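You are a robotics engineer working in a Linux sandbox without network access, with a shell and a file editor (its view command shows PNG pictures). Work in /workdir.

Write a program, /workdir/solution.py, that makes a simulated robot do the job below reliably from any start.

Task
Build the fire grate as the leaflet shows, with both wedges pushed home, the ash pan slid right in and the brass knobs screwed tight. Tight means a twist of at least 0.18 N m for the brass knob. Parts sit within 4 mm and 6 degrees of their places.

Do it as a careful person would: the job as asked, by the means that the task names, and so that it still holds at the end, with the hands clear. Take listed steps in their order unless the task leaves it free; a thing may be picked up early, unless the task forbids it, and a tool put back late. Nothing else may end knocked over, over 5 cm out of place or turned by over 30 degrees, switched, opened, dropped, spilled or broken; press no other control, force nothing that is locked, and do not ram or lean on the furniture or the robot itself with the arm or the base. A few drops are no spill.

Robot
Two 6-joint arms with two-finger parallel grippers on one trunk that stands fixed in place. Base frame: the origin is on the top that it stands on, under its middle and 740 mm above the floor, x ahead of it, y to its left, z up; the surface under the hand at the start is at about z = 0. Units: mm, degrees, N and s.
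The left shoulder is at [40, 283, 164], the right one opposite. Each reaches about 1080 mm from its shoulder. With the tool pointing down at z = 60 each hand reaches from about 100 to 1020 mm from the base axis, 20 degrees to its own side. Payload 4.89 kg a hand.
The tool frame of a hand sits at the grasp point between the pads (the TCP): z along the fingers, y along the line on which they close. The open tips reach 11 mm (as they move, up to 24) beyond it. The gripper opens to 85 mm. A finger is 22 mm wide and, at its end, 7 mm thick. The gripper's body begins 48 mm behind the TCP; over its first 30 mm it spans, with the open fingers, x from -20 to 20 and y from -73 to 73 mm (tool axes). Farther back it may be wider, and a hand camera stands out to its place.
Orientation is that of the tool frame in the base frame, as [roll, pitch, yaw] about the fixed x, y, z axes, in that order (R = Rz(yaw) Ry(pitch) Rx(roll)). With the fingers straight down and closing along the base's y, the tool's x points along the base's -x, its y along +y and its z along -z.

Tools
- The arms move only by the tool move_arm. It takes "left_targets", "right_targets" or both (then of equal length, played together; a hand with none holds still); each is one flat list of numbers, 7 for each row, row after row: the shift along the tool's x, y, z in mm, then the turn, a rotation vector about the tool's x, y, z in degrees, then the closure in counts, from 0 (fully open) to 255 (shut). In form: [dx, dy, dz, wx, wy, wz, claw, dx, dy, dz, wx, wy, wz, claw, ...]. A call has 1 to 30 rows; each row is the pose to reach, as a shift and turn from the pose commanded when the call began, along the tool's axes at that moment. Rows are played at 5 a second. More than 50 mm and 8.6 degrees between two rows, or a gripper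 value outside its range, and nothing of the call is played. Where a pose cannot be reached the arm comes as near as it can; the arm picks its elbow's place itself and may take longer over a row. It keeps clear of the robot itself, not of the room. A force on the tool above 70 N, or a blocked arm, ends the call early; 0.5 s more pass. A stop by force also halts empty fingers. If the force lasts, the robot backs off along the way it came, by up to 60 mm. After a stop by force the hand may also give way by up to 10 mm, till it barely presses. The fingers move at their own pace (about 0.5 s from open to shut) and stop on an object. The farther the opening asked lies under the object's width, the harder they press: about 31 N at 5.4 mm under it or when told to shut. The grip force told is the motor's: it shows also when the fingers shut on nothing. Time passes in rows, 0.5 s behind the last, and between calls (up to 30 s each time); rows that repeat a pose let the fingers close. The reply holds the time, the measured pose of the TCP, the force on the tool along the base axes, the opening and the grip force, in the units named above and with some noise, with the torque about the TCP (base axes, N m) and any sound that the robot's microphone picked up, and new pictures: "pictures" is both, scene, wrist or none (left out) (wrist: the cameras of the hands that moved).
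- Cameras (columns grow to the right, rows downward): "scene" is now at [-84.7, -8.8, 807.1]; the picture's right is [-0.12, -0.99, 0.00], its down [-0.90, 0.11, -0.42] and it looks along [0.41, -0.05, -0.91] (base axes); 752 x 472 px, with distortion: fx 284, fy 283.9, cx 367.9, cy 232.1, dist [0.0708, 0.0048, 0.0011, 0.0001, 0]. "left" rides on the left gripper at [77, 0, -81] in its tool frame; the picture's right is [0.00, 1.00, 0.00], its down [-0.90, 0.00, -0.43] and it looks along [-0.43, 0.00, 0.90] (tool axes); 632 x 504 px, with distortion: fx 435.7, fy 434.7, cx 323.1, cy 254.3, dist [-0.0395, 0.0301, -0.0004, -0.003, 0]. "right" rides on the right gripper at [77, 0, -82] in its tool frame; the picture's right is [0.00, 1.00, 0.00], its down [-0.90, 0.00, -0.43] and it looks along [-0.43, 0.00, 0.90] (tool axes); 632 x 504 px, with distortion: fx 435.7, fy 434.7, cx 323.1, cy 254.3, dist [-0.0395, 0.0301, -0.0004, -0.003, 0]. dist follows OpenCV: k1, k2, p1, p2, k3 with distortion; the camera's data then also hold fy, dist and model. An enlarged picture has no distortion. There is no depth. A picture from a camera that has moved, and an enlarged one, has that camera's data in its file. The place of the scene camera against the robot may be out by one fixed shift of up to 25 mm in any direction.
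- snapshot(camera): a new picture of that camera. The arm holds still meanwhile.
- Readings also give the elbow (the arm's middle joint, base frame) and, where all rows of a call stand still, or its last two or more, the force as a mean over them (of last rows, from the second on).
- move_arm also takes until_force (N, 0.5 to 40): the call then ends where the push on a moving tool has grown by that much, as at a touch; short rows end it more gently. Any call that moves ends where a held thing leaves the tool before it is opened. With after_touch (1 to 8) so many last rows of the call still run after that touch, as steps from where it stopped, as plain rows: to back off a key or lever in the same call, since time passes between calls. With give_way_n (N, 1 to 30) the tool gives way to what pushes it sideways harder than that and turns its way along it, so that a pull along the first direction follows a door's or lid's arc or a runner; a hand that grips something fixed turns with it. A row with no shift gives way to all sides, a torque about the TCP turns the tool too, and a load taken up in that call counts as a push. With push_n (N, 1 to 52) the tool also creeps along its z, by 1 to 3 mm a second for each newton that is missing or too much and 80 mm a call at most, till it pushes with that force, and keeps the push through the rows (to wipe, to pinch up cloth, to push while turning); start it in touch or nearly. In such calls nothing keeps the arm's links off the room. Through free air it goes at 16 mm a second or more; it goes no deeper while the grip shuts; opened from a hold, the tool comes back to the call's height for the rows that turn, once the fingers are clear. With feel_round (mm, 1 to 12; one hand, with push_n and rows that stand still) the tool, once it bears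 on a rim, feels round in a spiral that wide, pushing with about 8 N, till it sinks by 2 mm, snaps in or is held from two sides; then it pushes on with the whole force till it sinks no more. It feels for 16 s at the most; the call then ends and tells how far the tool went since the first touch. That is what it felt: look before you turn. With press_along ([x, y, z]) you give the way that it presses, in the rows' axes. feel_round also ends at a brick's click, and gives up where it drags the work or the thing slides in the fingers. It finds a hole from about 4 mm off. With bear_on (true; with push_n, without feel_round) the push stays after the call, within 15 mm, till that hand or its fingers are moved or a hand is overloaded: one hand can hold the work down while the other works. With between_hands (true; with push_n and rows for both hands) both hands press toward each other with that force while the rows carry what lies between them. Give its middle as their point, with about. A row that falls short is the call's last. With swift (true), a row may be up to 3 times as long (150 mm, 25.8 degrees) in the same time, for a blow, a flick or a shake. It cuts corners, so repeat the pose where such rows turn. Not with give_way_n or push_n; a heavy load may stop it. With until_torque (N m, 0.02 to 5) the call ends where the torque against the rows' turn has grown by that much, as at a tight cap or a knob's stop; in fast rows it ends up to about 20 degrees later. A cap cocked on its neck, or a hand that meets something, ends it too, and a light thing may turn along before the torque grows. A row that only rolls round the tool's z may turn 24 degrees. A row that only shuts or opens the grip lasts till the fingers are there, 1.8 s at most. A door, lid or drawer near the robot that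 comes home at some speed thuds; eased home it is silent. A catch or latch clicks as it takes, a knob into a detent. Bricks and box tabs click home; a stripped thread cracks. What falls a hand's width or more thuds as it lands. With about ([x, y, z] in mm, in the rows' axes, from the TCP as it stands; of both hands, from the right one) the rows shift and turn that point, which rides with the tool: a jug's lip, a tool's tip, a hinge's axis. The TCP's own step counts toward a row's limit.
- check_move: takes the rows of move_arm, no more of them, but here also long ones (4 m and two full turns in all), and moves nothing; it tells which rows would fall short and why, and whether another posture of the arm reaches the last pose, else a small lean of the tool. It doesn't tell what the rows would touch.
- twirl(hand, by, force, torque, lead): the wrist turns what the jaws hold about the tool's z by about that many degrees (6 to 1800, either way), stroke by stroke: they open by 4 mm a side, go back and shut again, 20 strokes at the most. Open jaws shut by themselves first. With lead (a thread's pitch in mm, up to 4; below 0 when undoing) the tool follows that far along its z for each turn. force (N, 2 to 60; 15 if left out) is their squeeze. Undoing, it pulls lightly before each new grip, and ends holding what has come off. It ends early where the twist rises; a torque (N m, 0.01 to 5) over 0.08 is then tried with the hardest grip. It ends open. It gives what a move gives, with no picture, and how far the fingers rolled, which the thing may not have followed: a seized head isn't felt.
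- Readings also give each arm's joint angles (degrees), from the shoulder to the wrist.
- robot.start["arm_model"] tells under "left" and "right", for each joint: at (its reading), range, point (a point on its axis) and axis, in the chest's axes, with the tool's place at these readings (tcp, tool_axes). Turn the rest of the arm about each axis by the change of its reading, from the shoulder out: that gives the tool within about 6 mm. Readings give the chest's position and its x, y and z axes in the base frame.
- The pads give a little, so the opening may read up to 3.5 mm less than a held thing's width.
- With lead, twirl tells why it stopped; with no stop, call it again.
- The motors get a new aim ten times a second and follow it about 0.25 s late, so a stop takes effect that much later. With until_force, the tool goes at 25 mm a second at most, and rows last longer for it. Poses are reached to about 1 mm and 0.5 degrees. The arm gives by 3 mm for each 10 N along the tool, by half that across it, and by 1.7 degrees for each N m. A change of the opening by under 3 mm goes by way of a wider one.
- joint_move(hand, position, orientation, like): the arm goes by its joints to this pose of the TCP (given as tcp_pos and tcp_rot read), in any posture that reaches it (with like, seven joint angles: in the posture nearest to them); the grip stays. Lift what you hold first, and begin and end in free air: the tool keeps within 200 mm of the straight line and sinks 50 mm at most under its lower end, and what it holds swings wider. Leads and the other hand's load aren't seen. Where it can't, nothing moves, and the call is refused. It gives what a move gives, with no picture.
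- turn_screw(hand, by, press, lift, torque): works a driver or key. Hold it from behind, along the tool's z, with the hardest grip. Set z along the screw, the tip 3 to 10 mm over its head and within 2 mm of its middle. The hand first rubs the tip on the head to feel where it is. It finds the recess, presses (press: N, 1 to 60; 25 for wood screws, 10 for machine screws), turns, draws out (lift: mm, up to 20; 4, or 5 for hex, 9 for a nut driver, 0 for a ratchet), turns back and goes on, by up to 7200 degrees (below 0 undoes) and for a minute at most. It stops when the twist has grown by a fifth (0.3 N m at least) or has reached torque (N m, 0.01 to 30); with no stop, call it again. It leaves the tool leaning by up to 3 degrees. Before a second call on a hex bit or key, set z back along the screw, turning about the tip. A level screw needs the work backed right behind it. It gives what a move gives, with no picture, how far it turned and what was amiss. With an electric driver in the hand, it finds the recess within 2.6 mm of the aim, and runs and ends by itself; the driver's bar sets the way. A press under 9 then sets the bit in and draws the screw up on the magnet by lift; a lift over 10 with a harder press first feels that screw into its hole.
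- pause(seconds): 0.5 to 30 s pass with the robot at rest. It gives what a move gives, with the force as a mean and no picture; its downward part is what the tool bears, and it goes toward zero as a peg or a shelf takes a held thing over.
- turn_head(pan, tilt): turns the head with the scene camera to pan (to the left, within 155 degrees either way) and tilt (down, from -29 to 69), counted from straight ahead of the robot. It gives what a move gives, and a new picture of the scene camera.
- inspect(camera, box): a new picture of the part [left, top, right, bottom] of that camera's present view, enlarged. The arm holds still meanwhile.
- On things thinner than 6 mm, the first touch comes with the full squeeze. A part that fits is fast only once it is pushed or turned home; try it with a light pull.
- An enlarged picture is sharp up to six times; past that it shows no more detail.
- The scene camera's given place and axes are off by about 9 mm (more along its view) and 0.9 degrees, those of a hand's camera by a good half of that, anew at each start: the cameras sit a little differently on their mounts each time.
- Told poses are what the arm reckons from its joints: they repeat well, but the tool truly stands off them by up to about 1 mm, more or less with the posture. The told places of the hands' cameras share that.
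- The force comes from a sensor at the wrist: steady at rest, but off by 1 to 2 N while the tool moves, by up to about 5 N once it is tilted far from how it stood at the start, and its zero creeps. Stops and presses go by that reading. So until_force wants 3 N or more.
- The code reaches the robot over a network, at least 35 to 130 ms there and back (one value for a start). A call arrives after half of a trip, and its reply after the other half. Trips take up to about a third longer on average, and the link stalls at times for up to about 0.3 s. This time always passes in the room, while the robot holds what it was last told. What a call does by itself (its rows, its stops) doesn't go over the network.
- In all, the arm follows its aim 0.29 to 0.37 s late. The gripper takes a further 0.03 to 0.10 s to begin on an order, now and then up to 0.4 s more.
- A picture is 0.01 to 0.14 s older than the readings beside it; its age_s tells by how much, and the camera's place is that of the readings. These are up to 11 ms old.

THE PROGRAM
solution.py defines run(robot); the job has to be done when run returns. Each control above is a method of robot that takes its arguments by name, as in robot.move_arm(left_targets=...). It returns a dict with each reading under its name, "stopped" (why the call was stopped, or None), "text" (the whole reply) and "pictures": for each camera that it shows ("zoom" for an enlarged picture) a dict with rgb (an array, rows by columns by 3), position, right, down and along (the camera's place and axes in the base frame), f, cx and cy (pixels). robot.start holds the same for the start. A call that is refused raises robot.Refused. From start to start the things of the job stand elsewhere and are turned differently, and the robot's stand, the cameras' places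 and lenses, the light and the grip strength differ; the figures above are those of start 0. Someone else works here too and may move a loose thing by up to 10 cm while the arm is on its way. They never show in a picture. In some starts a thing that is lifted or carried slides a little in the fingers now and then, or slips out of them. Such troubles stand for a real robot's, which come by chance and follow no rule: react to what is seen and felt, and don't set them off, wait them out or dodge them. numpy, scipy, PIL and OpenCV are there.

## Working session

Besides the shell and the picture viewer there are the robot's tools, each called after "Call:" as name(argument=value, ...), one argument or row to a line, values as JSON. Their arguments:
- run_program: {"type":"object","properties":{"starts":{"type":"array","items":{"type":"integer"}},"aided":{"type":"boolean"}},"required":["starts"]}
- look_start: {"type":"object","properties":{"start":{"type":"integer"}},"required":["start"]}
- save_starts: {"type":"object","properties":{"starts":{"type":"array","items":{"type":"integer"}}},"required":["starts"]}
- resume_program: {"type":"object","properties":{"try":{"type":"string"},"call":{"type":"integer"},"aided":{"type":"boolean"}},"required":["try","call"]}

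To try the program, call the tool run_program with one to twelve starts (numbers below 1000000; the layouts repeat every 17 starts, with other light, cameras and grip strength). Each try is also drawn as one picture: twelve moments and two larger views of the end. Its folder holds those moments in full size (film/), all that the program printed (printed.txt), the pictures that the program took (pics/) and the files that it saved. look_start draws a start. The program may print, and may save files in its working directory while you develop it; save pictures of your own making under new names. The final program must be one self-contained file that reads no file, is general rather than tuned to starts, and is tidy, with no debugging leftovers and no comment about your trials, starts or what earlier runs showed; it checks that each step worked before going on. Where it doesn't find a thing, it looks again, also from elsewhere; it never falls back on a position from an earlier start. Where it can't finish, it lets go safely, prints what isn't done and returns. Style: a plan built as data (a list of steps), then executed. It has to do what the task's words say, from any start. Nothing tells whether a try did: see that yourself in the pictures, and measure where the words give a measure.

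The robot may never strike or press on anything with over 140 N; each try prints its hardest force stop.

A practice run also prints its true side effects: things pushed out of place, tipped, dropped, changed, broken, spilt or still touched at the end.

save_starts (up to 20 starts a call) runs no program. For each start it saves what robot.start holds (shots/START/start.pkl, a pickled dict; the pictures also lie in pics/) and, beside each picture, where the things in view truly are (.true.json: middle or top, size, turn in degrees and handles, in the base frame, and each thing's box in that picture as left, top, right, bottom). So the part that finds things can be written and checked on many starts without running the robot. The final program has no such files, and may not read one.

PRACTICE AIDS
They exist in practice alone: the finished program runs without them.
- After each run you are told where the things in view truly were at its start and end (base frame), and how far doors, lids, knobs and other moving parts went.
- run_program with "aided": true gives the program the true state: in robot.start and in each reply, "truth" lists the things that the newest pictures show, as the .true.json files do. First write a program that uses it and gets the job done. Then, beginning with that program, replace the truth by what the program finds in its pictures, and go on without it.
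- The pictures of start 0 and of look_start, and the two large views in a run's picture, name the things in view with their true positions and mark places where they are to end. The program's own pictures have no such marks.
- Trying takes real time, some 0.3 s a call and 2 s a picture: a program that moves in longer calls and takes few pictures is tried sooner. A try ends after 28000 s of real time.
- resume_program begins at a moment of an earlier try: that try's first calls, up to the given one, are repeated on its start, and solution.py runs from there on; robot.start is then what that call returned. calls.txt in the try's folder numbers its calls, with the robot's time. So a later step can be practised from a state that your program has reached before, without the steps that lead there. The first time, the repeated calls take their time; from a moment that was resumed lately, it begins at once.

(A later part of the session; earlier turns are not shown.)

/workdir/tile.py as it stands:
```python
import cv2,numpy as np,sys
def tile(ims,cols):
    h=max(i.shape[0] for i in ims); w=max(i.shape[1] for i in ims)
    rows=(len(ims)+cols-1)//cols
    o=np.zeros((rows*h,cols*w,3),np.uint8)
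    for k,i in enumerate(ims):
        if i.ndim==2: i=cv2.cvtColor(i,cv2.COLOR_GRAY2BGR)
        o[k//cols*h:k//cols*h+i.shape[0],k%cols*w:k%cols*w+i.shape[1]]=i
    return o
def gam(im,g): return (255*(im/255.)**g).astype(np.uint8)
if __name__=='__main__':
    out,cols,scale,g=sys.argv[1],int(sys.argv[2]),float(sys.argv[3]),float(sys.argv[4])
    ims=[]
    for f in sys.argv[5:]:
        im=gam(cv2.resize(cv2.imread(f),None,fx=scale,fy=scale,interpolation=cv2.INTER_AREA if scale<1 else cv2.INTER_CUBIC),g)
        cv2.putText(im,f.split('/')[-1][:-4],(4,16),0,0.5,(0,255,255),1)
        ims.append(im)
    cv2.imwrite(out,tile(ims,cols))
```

Call:
resume_program(
  try="runs/004_start12",
  call=84,
)

```text
start 12: the program ran to its end; ended at 372 s after 139 calls; force stops 0; side effects: none; picture: runs/005_start12/film.png
truly, at the start (base frame, mm): grate frame middle [367.0, 32.0, 44.0], turned -89.0 degrees; grate bar middle [313.0, 434.0, 20.0], turned -178.0 degrees; grate bar middle [307.0, 400.0, 20.0], turned 1.0 degrees; grate bar middle [190.0, 132.0, 20.0], turned 82.0 degrees; grate bar middle [186.0, 322.0, 20.0], turned 94.0 degrees; grate bar middle [302.0, 353.0, 20.0], turned 10.0 degrees; grate bar middle [316.0, 274.0, 20.0], turned 22.0 degrees; flat keeper middle [307.0, -273.0, 4.0], turned -88.0 degrees; bright wedge middle [373.0, -179.0, 9.0], turned 136.0 degrees; front post middle [445.0, -306.0, 69.0], turned -90.0 degrees; bright wedge middle [395.0, -273.0, 9.0], turned -87.0 degrees; front post middle [445.0, -364.0, 69.0], turned -90.0 degrees; plain rail middle [254.0, -273.0, 6.0], turned -90.0 degrees; twisted rail middle [132.0, -179.0, 6.0], turned -65.0 degrees; arched fireback middle [515.0, -260.0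, 54.0], turned -90.0 degrees; ash pan middle [547.0, 353.0, 14.0], turned 34.0 degrees
truly, at the end (base frame, mm): grate frame middle [367.0, 33.0, 44.0], turned -89.0 degrees; grate bar middle [373.0, 33.0, 63.0], turned -179.0 degrees; grate bar middle [235.0, 543.0, 20.0], turned -160.0 degrees; grate bar middle [307.0, 400.0, 20.0], turned 1.0 degrees; grate bar middle [373.0, -60.0, 63.0], turned 1.0 degrees; grate bar middle [186.0, 322.0, 20.0], turned 94.0 degrees; grate bar middle [372.0, 2.0, 63.0], turned 1.0 degrees; grate bar middle [373.0, -29.0, 63.0], turned 1.0 degrees; flat keeper middle [372.0, 33.0, 62.0], turned -89.0 degrees; bright wedge middle [327.0, -145.0, 9.0], turned 146.0 degrees; front post middle [445.0, -306.0, 69.0], turned -92.0 degrees; bright wedge middle [395.0, -273.0, 9.0], turned -87.0 degrees; front post middle [445.0, -364.0, 69.0], turned -90.0 degrees; plain rail middle [254.0, -273.0, 6.0], turned -90.0 degrees; twisted rail middle [132.0, -179.0, 6.0], turned -65.0 degrees; arched fireback middle [465.0, 34.0, 86.0], turned -89.0 degrees
.2, 0.02, 0.02] w 0.0 33.2 
wedge push t 271.9 [137.0, -0.1, 92.8] [-179.9, 0.5, 90.5] F [0.0, -14.1, 2.0] M [-0.18, 0.0, 0.01] w 0.0 32.5 
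wedge push t 273.3 [134.8, 0.1, 92.5] [-180.0, 0.4, 90.6] F [0.5, -9.9, 0.5] M [-0.13, -0.03, 0.01] w 0.0 32.8 
open t 275.1 [134.8, 0.1, 92.5] [-180.0, 0.4, 90.6] F [-0.2, 0.1, 0.0] M [-0.01, -0.02, -0.01] w 26.0 0.0 
STOP stopped in row 1 (right hand): the force on the tool changed by as much as was asked; the commanded pose now lies on the row's line, as far along as the tool got
wedge grip t 284.8 [-1.1, 1.0, 58.2] [176.6, 0.7, 93.3] F [-0.6, 0.7, -0.1] M [-0.04, -0.04, 0.04] w 0.0 34.4 
wedge up t 286.7 [-1.9, 0.1, 157.1] [-179.9, 0.0, 93.4] F [-0.4, 0.5, 0.0] M [-0.08, -0.05, -0.01] w 0.0 34.8 
  fine [[-0.0, -0.2, 0.7, -0.1, 0.2, 0.1], [0.2, 0.1, -0.3, -0.2, -0.3, 0.1]]
wedge enter t 299.1 [-163.3, 0.3, 94.4] [-179.8, -0.2, -89.2] F [0.0, 0.3, 0.5] M [-0.06, 0.01, 0.0] w 0.0 35.1 
wedge touch t 302.9 [-143.2, 0.2, 92.7] [-179.8, -0.2, -89.2] F [-0.2, 1.6, 0.5] M [-0.11, -0.02, 0.0] w 0.0 34.8 ['stopped in row 11 (right hand): the force on the tool changed by as much as']
wedge push t 304.2 [-143.2, 0.2, 92.7] [-179.8, -0.1, -89.2] F [0.1, 4.1, 0.5] M [-0.03, 0.0, 0.01] w 0.0 33.0 
wedge push t 305.6 [-143.1, 0.2, 92.8] [-179.8, 0.1, -89.2] F [0.3, 7.8, 0.4] M [-0.01, -0.04, 0.0] w 0.0 32.4 
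wedge push t 307.0 [-143.1, 0.2, 92.8] [-179.8, 0.2, -89.2] F [0.5, 11.4, 0.3] M [0.05, -0.05, 0.01] w 0.0 32.9 
wedge push t 308.3 [-142.6, 0.1, 93.0] [-179.9, 0.3, -89.1] F [0.3, 13.0, 0.2] M [0.02, 0.0, 0.0] w 0.0 32.6 
wedge push t 309.7 [-142.2, -0.1, 93.2] [-179.8, 0.3, -89.1] F [0.4, 13.3, 0.4] M [0.05, -0.03, 0.0] w 0.0 32.7 
wedge push t 311.1 [-140.0, -0.4, 93.8] [-179.8, 0.2, -89.1] F [0.1, 11.0, 0.1] M [0.07, 0.04, 0.0] w 0.0 32.9 
open t 312.8 [-140.1, -0.4, 93.8] [-179.8, 0.2, -89.1] F [0.0, 0.8, 0.2] M [-0.12, 0.01, -0.01] w 26.0 0.0 
back grip t 329.5 [0.1, 0.4, 88.8] [-179.8, 0.3, 90.0] F [-1.4, 0.5, 0.7] M [-0.07, 0.07, -0.01] w 5.6 41.7 
back up t 331.7 [0.0, -0.5, 217.6] [179.9, -0.2, 90.0] F [0.4, 0.2, -4.5] M [-0.05, 0.07, -0.01] w 5.6 41.7 
  fine [[0.4, -0.4, 0.2, 0.0, 0.1, 0.2], [0.3, -0.4, -0.2, -0.0, 0.1, -0.3], [-0.1, 0.5, 0.5, -0.1, -0.4, -0.3], [-0.2, 0.5, -0.3, 0.0, 0.2, 0.2], [-0.5, -0.5, 0.0, 0.0, 0.2, 0.2]]
back in t 346.7 [0.2, 93.0, 128.7] [179.7, 0.2, 90.6] F [-0.5, 0.6, -0.5] M [-0.31, 0.06, -0.04] w 5.6 41.2 ['stopped in row 20 (right hand): the force on the tool changed by as much as']
```

```bash
cd /workdir; R=$(ls -d runs/* | tail -1); cat $R/printed.txt | cut -c1-260 | head -n -14; ls $R/pics/*.png | xargs -n1 basename | tr '\n' ' '
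```

```text
bar grip t 146.6 [-22.5, -0.0, 53.9] [-179.9, 0.2, -178.7] F [-0.3, 0.2, -0.2] M [-0.04, -0.05, 0.02] w 0.0 34.4 
bar up t 148.3 [-21.8, -0.2, 137.6] [179.9, -0.2, -179.0] F [-0.3, 0.3, -0.3] M [-0.04, -0.04, -0.01] w 0.0 34.8 
  fine [[-0.4, -0.1, -0.1, -0.3, 0.4, 0.3], [0.9, 0.4, 0.9, 0.2, -0.2, -0.2], [-0.5, 0.5, -0.1, 0.2, -0.2, -0.2], [-0.2, -0.7, -0.3, -0.3, 0.3, 0.3], [0.4, 0.1, -0.1, 0.2, -0.2, -0.2]]
in t 160.9 [-92.8, -22.0, 67.1] [-179.8, 0.2, -179.1] F [0.1, 0.0, -0.1] M [0.0, 0.0, 0.01] w 0.0 34.7 
bar grip t 173.5 [0.1, -0.0, 28.1] [-179.9, 0.1, -178.2] F [-0.7, 0.0, 1.0] M [-0.09, 0.0, 0.0] w 12.0 42.8 
bar up t 175.5 [0.1, -0.0, 137.7] [-179.9, 0.0, -178.2] F [-0.1, 0.3, -2.3] M [-0.04, -0.01, -0.01] w 12.0 43.2 
off (np.float64(2.040220576310332), np.float64(0.3740256085610201)) time: 179.5
left_tcp_pos: [373.9, 31.5, 140.2]
left_tcp_rot: [179.8, -0.1, -179.0]
left_contact_force: [0.0, 0.2, -2.2]
left_mean force: [-0.26, -0.53, -1.94]
left_wrist_torque: [-0.03, 0.0, -0.01]
left_opening: 12.0
left_finger_force: 43.6
left_joint angles: [35.5, 6.3, 0.0, 115.0, 121.1, 90.1, 36.
  fine [[0.5, -0.0, 0.4, -0.2, -0.2, -0.2], [-0.4, -0.1, -0.3, 0.1, 0.1, 0.2], [-0.3, -0.1, 0.2, 0.1, 0.1, 0.2], [0.5, -0.0, -0.5, 0.1, 0.1, -0.3], [0.2, 0.2, 0.0, 0.1, -0.4, 0.2]]
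in t 187.9 [-0.1, 0.1, 71.2] [180.0, -0.1, -179.1] F [-0.3, 0.4, -2.1] M [-0.05, -0.03, 0.0] w 12.0 42.2 ['stopped in row 8 (left hand): the force on the tool changed by as much as w']
keeper grip t 205.6 [0.5, 0.2, 25.5] [-179.8, -0.4, 91.7] F [0.2, 0.9, 0.5] M [-0.33, 0.01, -0.04] w 22.8 42.9 
keeper up t 207.8 [-0.5, -0.6, 155.4] [179.9, 0.1, 92.0] F [0.2, 0.3, -3.6] M [-0.04, 0.05, 0.0] w 22.8 42.4 
  fine [[-0.4, 0.0, 0.0, -0.2, 0.1, 0.2], [0.3, -0.1, -0.0, -0.2, 0.1, -0.3], [-0.3, 0.2, 0.1, -0.0, -0.2, 0.2], [0.6, 0.2, 0.3, 0.1, 0.3, -0.3], [-0.5, -0.3, -0.6, -0.0, -0.2, 0.2]]
keeper in t 222.0 [0.1, 0.2, 83.7] [180.0, -0.3, 90.9] F [0.5, 0.4, -1.9] M [-0.03, 0.06, 0.0] w 22.8 42.9 ['stopped in row 15 (right hand): the force on the tool changed by as much as']
STOP stopped in row 2 (right hand): the force on the tool changed by as much as was asked; the commanded pose now lies on the row's line, as far along as the tool got
wedge grip t 240.4 [-1.4, 0.3, 30.8] [180.0, 0.2, -44.0] F [-0.2, 0.7, 0.6] M [-0.09, -0.02, 0.0] w 0.0 34.3 
wedge up t 242.5 [-1.7, -0.1, 156.6] [180.0, 0.2, -44.0] F [-0.2, 0.4, -0.3] M [-0.08, -0.02, 0.0] w 0.0 34.6 
  fine [[-0.4, 0.2, -0.5, 0.0, -0.1, -0.1], [-0.1, 0.5, 0.5, 0.0, -0.1, -0.1], [0.4, -0.4, -0.7, -0.0, -0.1, 0.4], [-0.4, -0.0, 0.3, -0.0, -0.1, 0.0], [0.4, -0.1, 0.4, -0.0, 0.4, -0.1]]
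wedge enter t 261.2 [163.0, -0.5, 93.9] [180.0, 0.0, 90.6] F [0.1, 0.1, 0.2] M [-0.02, 0.01, -0.01] w 0.0 34.2 
wedge touch t 265.1 [139.0, -0.4, 92.7] [-180.0, 0.0, 90.7] F [-0.3, -2.2, 0.1] M [-0.08, 0.04, 0.01] w 0.0 34.3 
wedge push t 266.5 [138.9, -0.4, 92.7] [-179.9, 0.2, 90.7] F [-2.9, -8.1, 2.1] M [-0.08, 0.01, 0.04] w 0.0 32.5 
wedge push t 267.9 [138.9, -0.4, 92.7] [-179.9, 0.4, 90.7] F [-2.7, -11.5, 2.4] M [-0.1, 0.03, 0.03] w 0.0 32.8 
wedge push t 269.2 [138.7, -0.3, 92.8] [-179.9, 0.5, 90.6] F [-2.6, -14.2, 2.8] M [-0.15, 0.05, 0.03] w 0.0 32.7 
wedge push t 270.6 [137.0, -0.1, 92.8] [-179.9, 0.4, 90.6] F [-1.3, -12.4, 2.0] M [-0.2, 0.02, 0.02] w 0.0 33.2 
wedge push t 271.9 [137.0, -0.1, 92.8] [-179.9, 0.5, 90.5] F [0.0, -14.1, 2.0] M [-0.18, 0.0, 0.01] w 0.0 32.5 
wedge push t 273.3 [134.8, 0.1, 92.5] [-180.0, 0.4, 90.6] F [0.5, -9.9, 0.5] M [-0.13, -0.03, 0.01] w 0.0 32.8 
open t 275.1 [134.8, 0.1, 92.5] [-180.0, 0.4, 90.6] F [-0.2, 0.1, 0.0] M [-0.01, -0.02, -0.01] w 26.0 0.0 
STOP stopped in row 1 (right hand): the force on the tool changed by as much as was asked; the commanded pose now lies on the row's line, as far along as the tool got
wedge grip t 284.8 [-1.1, 1.0, 58.2] [176.6, 0.7, 93.3] F [-0.6, 0.7, -0.1] M [-0.04, -0.04, 0.04] w 0.0 34.4 
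wedge up t 286.7 [-1.9, 0.1, 157.1] [-179.9, 0.0, 93.4] F [-0.4, 0.5, 0.0] M [-0.08, -0.05, -0.01] w 0.0 34.8 
106_scene.png 161_right.png 162_zoom.png 163_zoom.png 176_right.png 186_right.png 187_zoom.png 200_right.png 208_right.png 214_right.png 215_zoom.png 228_right.png 245_right.png 246_zoom.png 247_zoom.png 256_right.png 258_right.png 262_zoom.png 
```

```bash
cd /workdir; R=runs/005_start12/pics; ls runs/005_start12/film; python3 tile.py v/a.png 3 .8 0.6 $R/161_right.png $R/162_zoom.png $R/163_zoom.png $R/176_right.png $R/245_right.png $R/246_zoom.png $R/247_zoom.png $R/256_right.png $R/258_right.png
```

```text
00_0s.png
01_28s.png
02_49s.png
03_75s.png
04_98s.png
05_118s.png
06_144s.png
07_170s.png
08_212s.png
09_265s.png
10_313s.png
11_372s.png
```

View /workdir/v/a.png

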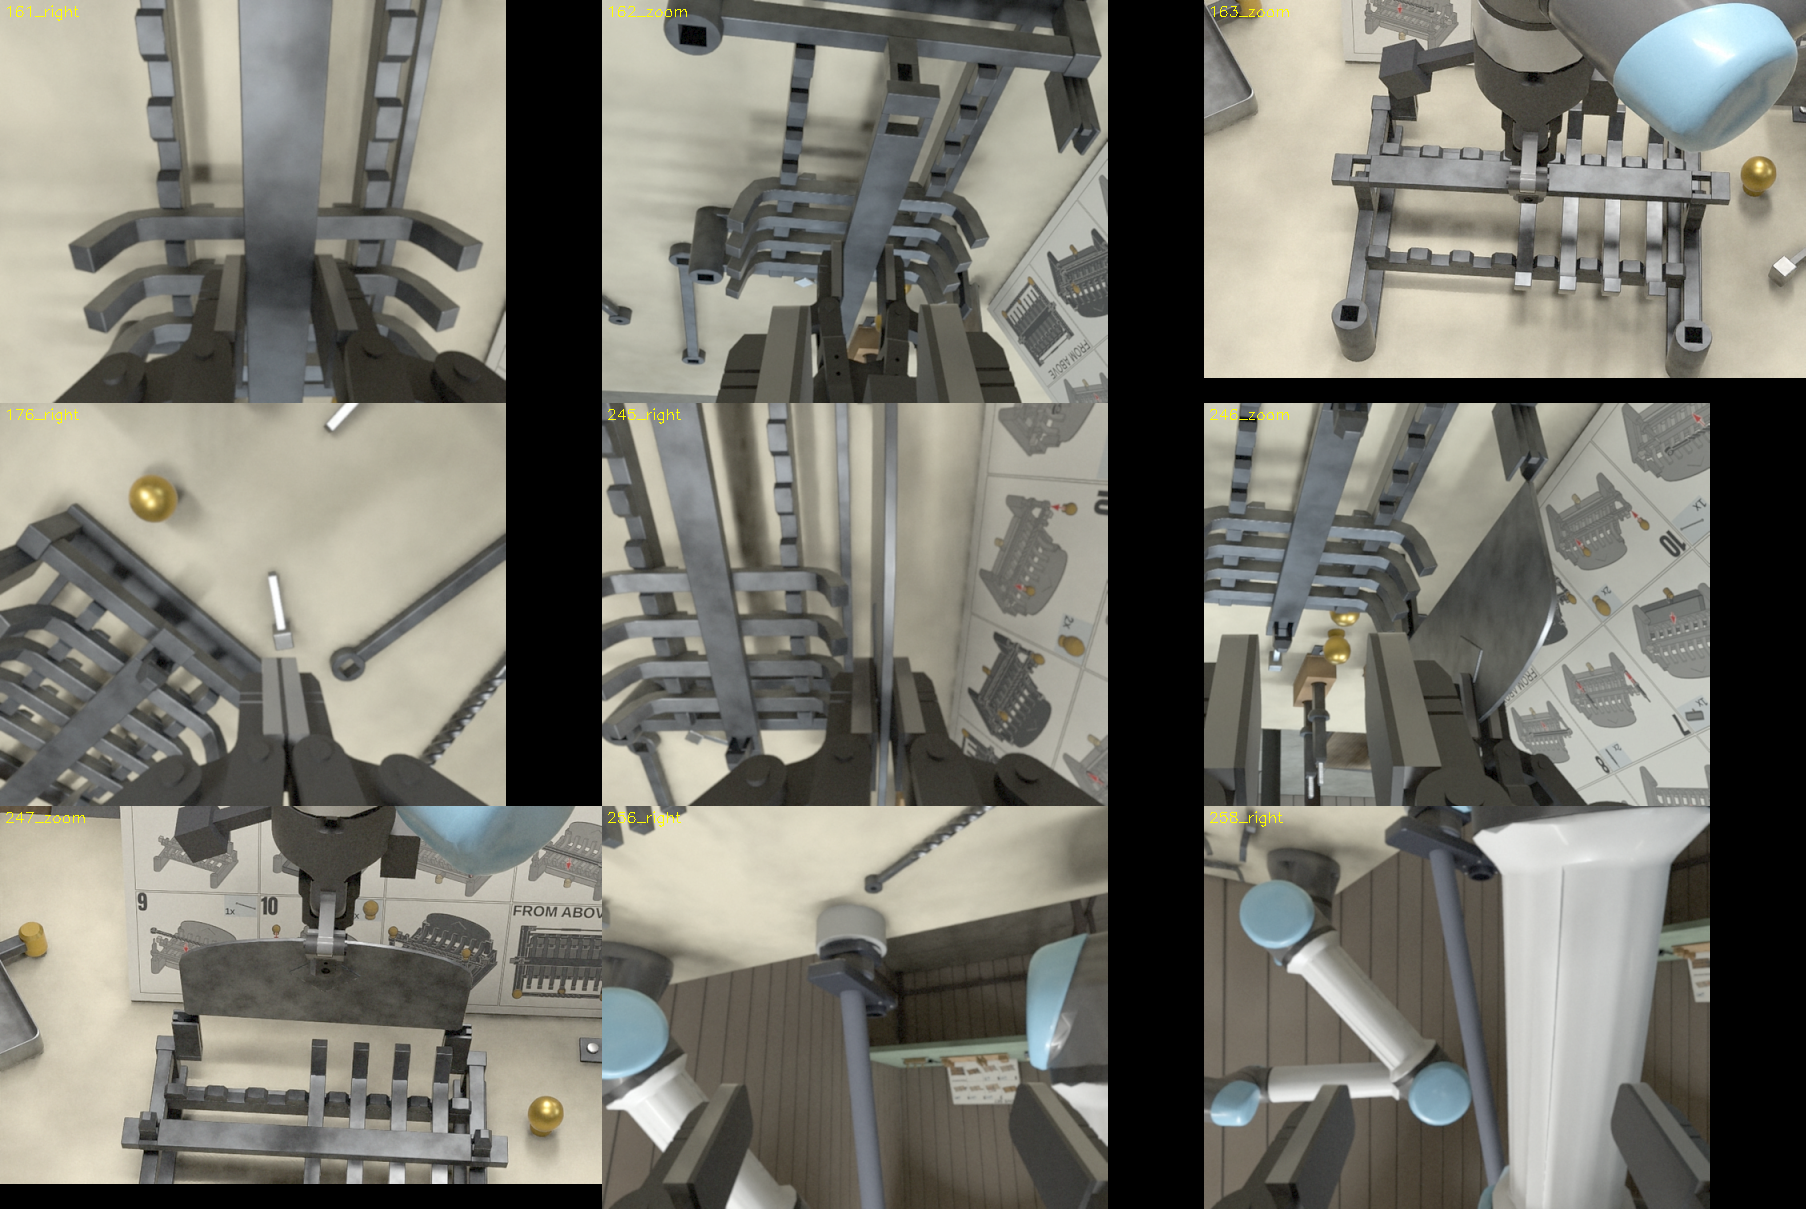

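```bash
cd /workdir && ls && ls src runs shots && cat src/a_geom.py
```

```text
ba.py
dims.py
fitdims.py
meas.py
mont.py
mount12.pkl
pics
runs
shots
solution.py
src
start0
t.py
tile.py
v
runs:
002_start12
003_start12
004_start12
005_start12

shots:
0
1
10
11
12
13
14
15
16
2
3
4
5
6
7
8
9

src:
a_geom.py
b_shape.py
c_view.py
x1.py
x2.py
x3.py
x_explore_base.py
import math
from collections import namedtuple

import cv2
import numpy as np
from scipy.optimize import least_squares
from scipy.spatial import ConvexHull, cKDTree
from scipy.spatial.transform import Rotation

# ---------------------------------------------------------------------------
# Poses (4 x 4 matrices, mm) and arm kinematics (degrees)
# ---------------------------------------------------------------------------

X, Y, Z = np.eye(3)
HANDS = ("left", "right")


def pose(p=(0, 0, 0), R=None):
    T = np.eye(4)
    T[:3, 3] = p
    if R is not None:
        T[:3, :3] = R
    return T


def shift(x=0.0, y=0.0, z=0.0):
    return pose((x, y, z))


def turn(axis, degrees):
    return pose(R=cv2.Rodrigues(np.asarray(axis, float) * math.radians(degrees))[0])


def flat(x, y, yaw, z=0.0):
    return shift(x, y, z) @ turn(Z, yaw)


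def inv(T):
    return pose(-T[:3, :3].T @ T[:3, 3], T[:3, :3].T)


def carry(T, points):
    return np.asarray(points, float) @ T[:3, :3].T + T[:3, 3]


def twist(v):
    """The pose for a shift (mm) and a rotation vector (degrees)."""
    return pose(v[:3], cv2.Rodrigues(np.radians(np.asarray(v[3:6], float)))[0])


def untwist(T):
    return np.r_[T[:3, 3], Rotation.from_matrix(T[:3, :3]).as_rotvec(degrees=True)]


def gap(A, B):
    """Distance and angle between two poses."""
    v = untwist(inv(A) @ B)
    return np.linalg.norm(v[:3]), np.linalg.norm(v[3:])


def unit(v):
    return np.asarray(v, float) / np.linalg.norm(v)


def wrap(a):
    return (a + 180.0) % 360.0 - 180.0


def heading(v):
    return math.degrees(math.atan2(v[1], v[0]))


DOWN = pose(R=np.diag([-1.0, 1.0, -1.0]))
MIRROR = np.diag([1.0, -1.0, 1.0, 1.0])
JOINT_LOW = np.array([-170.0, -95.0, 2.0, -66.0, -170.0, -175.0])
JOINT_HIGH = np.array([170.0, 112.0, 164.0, 273.0, 170.0, 175.0])
UPPER_ARM, FOREARM, WRIST_SIDE, WRIST_AHEAD, WRIST_TO_TCP = 425.0, 392.0, 134.0, 100.0, 242.0


class Kinematics:
    """Elbow-up kinematics of one arm; the left arm is the right one mirrored."""

    def __init__(self, hand, root):
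        self.root = np.asarray(root, float)
        self.mirror = MIRROR if hand == "left" else np.eye(4)

    def polar(self, T):
        """A tool pose as swing, reach, height, pitch, fifth and sixth joint; None if too near."""
        L = self.mirror @ pose(-self.root) @ T @ self.mirror
        wrist = L[:3, 3] - WRIST_TO_TCP * L[:3, 2]
        square = wrist[0] ** 2 + wrist[1] ** 2 - WRIST_SIDE ** 2
        if square < 1.0:
            return None
        reach = math.sqrt(square)
        swing = wrap(heading(wrist) - heading((reach, WRIST_SIDE)))
        L = turn(Z, -swing) @ L
        z = L[:3, 2]
        pitch = heading((-z[2], -z[0]))
        fifth = 90.0 - math.degrees(math.asin(np.clip(z[1], -1, 1)))
        rest = turn(X, fifth - 90.0) @ turn(Y, -pitch) @ L
        return np.array([swing, reach, wrist[2], pitch, fifth, -heading(-rest[:3, 0])])

    def from_polar(self, c):
        swing, reach, height, pitch, fifth, sixth = c
        L = (turn(Z, swing) @ shift(reach, WRIST_SIDE, height) @ turn(Y, pitch) @ turn(X, 90.0 - fifth)
             @ turn(Z, -sixth) @ DOWN @ shift(z=WRIST_TO_TCP))
        return pose(self.root) @ self.mirror @ L @ self.mirror

    def joints(self, T, margin=2.0):
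        """The joint angles for a tool pose, or None if it is out of reach."""
        c = self.polar(T)
        if c is None:
            return None
        swing, reach, height, pitch, fifth, sixth = c
        a = reach - WRIST_AHEAD * math.cos(math.radians(pitch))
        b = height + WRIST_AHEAD * math.sin(math.radians(pitch))
        cosine = (a * a + b * b - UPPER_ARM ** 2 - FOREARM ** 2) / (2 * UPPER_ARM * FOREARM)
        if abs(cosine) > 1:
            return None
        elbow = math.acos(cosine)
        shoulder = heading((b, a)) - heading((UPPER_ARM + FOREARM * cosine, FOREARM * math.sin(elbow)))
        elbow = math.degrees(elbow)
        q = np.array([swing, shoulder, elbow, shoulder + elbow - pitch, fifth, sixth])
        return q if np.all(q > JOINT_LOW + margin) and np.all(q < JOINT_HIGH - margin) else None
```

```bash
cd /workdir && cat src/b_shape.py src/c_view.py
```

```text
# ---------------------------------------------------------------------------
# Shapes: unions of convex solids, with sample points along their edges
# ---------------------------------------------------------------------------

def box(x0, x1, y0, y1, z0, z1):
    return np.array([(x, y, z) for x in (x0, x1) for y in (y0, y1) for z in (z0, z1)], float)


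def stack(*levels):
    """A solid through centred rectangles, each given as (z, half length, half width)."""
    return np.array([(i * a, j * b, z) for z, a, b in levels for i in (-1, 1) for j in (-1, 1)], float)


def lathe(*levels, sides=24):
    """A round solid through circles, each given as (z, radius)."""
    angles = np.arange(sides) * 2 * math.pi / sides
    return np.array([(r * math.cos(a), r * math.sin(a), z) for z, r in levels for a in angles])


def plate(outline, half):
    """An outline in x and z, given a thickness along y."""
    return np.array([(x, y, z) for x, z in outline for y in (-half, half)], float)


def eye(radius, hole, corners, z0, z1):
    """A round boss with a regular hole that is 2 * hole across its flats."""
    step = 2 * math.pi / corners
    solids = []
    for k in range(corners):
        rim = [(radius, (k - 0.5 + i * corners / 24) * step) for i in range(24 // corners + 1)]
        rim += [(hole / math.cos(step / 2), (k + i) * step) for i in (-0.5, 0.5)]
        solids.append(np.array([(r * math.cos(a), r * math.sin(a), z) for r, a in rim for z in (z0, z1)]))
    return solids


def moved(solids, x=0.0, y=0.0, z=0.0):
    return [s + (x, y, z) for s in solids]


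def both_sides(solids, axis=0):
    return solids + [s * (1 - 2 * np.eye(3)[axis]) for s in solids]


class Shape:
    def __init__(self, solids, spacing=3.0):
        self.solids = solids
        self.corners = np.vstack(solids)
        self.middle = (self.corners.min(0) + self.corners.max(0)) / 2
        self.radius = np.linalg.norm(self.corners - self.middle, axis=1).max()
        planes, samples = [], []
        for solid in solids:
            hull = ConvexHull(solid)
            planes.append(np.unique(hull.equations.round(5), axis=0))
            for face, neighbours in enumerate(hull.neighbors):
                for k, other in enumerate(neighbours):
                    n1, n2 = hull.equations[face, :3], hull.equations[other, :3]
                    if other > face and n1 @ n2 < 0.9995:
                        a, b = solid[np.delete(hull.simplices[face], k)]
                        count = max(1, round(np.linalg.norm(b - a) / spacing))
                        samples += [(a + (b - a) * (i + 0.5) / count, unit(b - a), n1, n2) for i in range(count)]
        self.planes = np.vstack(planes)
        self.first_plane = np.cumsum([0] + [len(p) for p in planes[:-1]])
        p, tangent, n1, n2 = np.array(samples).transpose(1, 0, 2)
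        cosine = np.sum(n1 * n2, 1, keepdims=True)
        open_air = np.ones(len(p), bool)
        for n, m in ((n1, n2), (n2, n1)):
            into_face = (cosine * n - m) / np.sqrt(1 - cosine ** 2)
            open_air &= self.distance(p + 0.2 * into_face + 0.05 * n) > 0
        self.points, self.tangents, self.n1, self.n2 = p[open_air], tangent[open_air], n1[open_air], n2[open_air]
        self.sharp = cosine[open_air, 0] < 0.85

    def distance(self, points):
        """Roughly how far points lie outside the shape; negative inside."""
        heights = points @ self.planes[:, :3].T + self.planes[:, 3]
        return np.maximum.reduceat(heights, self.first_plane, axis=1).min(1)

    def hides(self, points, viewer, swell=-0.1):
        """Which points the shape hides from a viewer; all in the shape's own axes."""
        rays = viewer - points
        along = np.clip(np.sum((self.middle - points) * rays, 1) / np.sum(rays * rays, 1), 0, 1)
        hidden = np.linalg.norm(points + along[:, None] * rays - self.middle, axis=1) < self.radius + 2 * abs(swell)
        if hidden.any():
            height = points[hidden] @ self.planes[:, :3].T + self.planes[:, 3] - swell
            rise = rays[hidden] @ self.planes[:, :3].T + 1e-9
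            t = -height / rise
            enter = np.maximum.reduceat(np.where(rise < 0, t, 0), self.first_plane, axis=1).clip(0)
            leave = np.minimum.reduceat(np.where(rise > 0, t, 1), self.first_plane, axis=1).clip(None, 1)
            hidden[hidden] = (enter < leave).any(1)
        return hidden


# ---------------------------------------------------------------------------
# Pictures, and fitting shapes to their edges
# ---------------------------------------------------------------------------

def sample(image, uv):
    uv = np.asarray(uv, np.float32)
    return cv2.remap(image, uv[..., 0], uv[..., 1], cv2.INTER_LINEAR, borderMode=cv2.BORDER_REPLICATE)


class View:
    """An undistorted picture with the camera's pose T."""

    def __init__(self, camera, picture, T):
        self.camera, self.T = camera, T
        self.focal = np.array([picture["f"], picture.get("fy", picture["f"])])
        self.centre = np.array([picture["cx"], picture["cy"]])
        rgb = np.ascontiguousarray(picture["rgb"])
        if picture.get("dist") is not None:
            K = np.array([[self.focal[0], 0, self.centre[0]], [0, self.focal[1], self.centre[1]], [0, 0, 1]])
            maps = cv2.initUndistortRectifyMap(K, np.array(picture["dist"]), None, K, rgb.shape[1::-1], cv2.CV_32FC1)
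            rgb = cv2.remap(rgb, *maps, cv2.INTER_CUBIC, borderMode=cv2.BORDER_REPLICATE)
        self.size = np.array(rgb.shape[1::-1])
        self.image = cv2.GaussianBlur(rgb.astype(np.float32), (0, 0), 0.8)

    def pixels(self, local):
        return local[..., :2] / np.maximum(local[..., 2:], 1.0) * self.focal + self.centre

    def project(self, points):
        return self.pixels(carry(inv(self.T), points))

    def shows(self, uv, border=3):
        return np.all((uv > border) & (uv < self.size - 1 - border), axis=-1)

    def edges(self, shape, L, screens=()):
        """The visible edge points of a shape at L in the camera's axes: points, pixels, normals, is-outline."""
        viewer = inv(L)[:3, 3]
        rays = viewer - shape.points
        front1, front2 = np.sum(rays * shape.n1, 1) > 0, np.sum(rays * shape.n2, 1) > 0
        local = carry(L, shape.points)
        outline = front1 != front2
        i = np.flatnonzero((outline | (front1 & shape.sharp)) & (local[:, 2] > 20) & self.shows(self.pixels(local)))
        outward = shape.n1 + shape.n2
        i = i[~shape.hides(shape.points[i] + 0.1 * outward[i], viewer, 0.0)]
        for other, K, swell in screens:
            i = i[~other.hides(carry(inv(K), local[i]), inv(K)[:3, 3], swell)]
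        uv = self.pixels(local[i])
        along = self.pixels(local[i] + 0.1 * shape.tangents[i] @ L[:3, :3].T) - uv
        normal = along[:, ::-1] * (1, -1) / (np.linalg.norm(along, axis=1, keepdims=True) + 1e-9)
        out = self.pixels(local[i] + 0.1 * outward[i] @ L[:3, :3].T) - uv
        normal *= np.where(np.sum(out * normal, 1) < 0, -1, 1)[:, None]
        broadside = np.linalg.norm(along, axis=1) > 0.03 * self.focal[0] / local[i, 2]
        return shape.points[i][broadside], uv[broadside], normal[broadside], outline[i][broadside]

    def contrast(self, uv, normal, reach):
        """Edge strength across each point, for whole-pixel steps from -reach to reach along its normal."""
        steps = np.arange(-reach - 1, reach + 2)[None, :, None]
        line = uv[:, None] + steps * normal[:, None]
        side = normal[:, None, ::-1] * (1.5, -1.5)
        profile = (sample(self.image, line - side) + sample(self.image, line) + sample(self.image, line + side)) / 3
        change = np.linalg.norm(profile[:, 2:] - profile[:, :-2], axis=2)
        return change / np.sqrt(profile.mean(axis=(1, 2))[:, None] + 10)

    def nearest_edges(self, uv, normal, reach):
        """For each point, the offset in pixels to the likeliest edge and a weight from 0 to 1."""
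        strength = self.contrast(uv, normal, reach + 1)
        before, here, after = strength[:, :-2], strength[:, 1:-1], strength[:, 2:]
        offsets = np.arange(-reach, reach + 1)
        merit = np.where((here >= before) & (here > after), here, 0) * np.exp(-(offsets / reach) ** 2)
        rows, best = np.arange(len(uv)), merit.argmax(1)
        a, b, c = before[rows, best], here[rows, best], after[rows, best]
        offset = offsets[best] + np.clip((c - a) / (2 * (2 * b - a - c) + 1e-6), -0.5, 0.5)
        return offset, np.where(merit[rows, best] > 0, np.clip((b - 0.6) / 2.5, 0, 1), 0)
```

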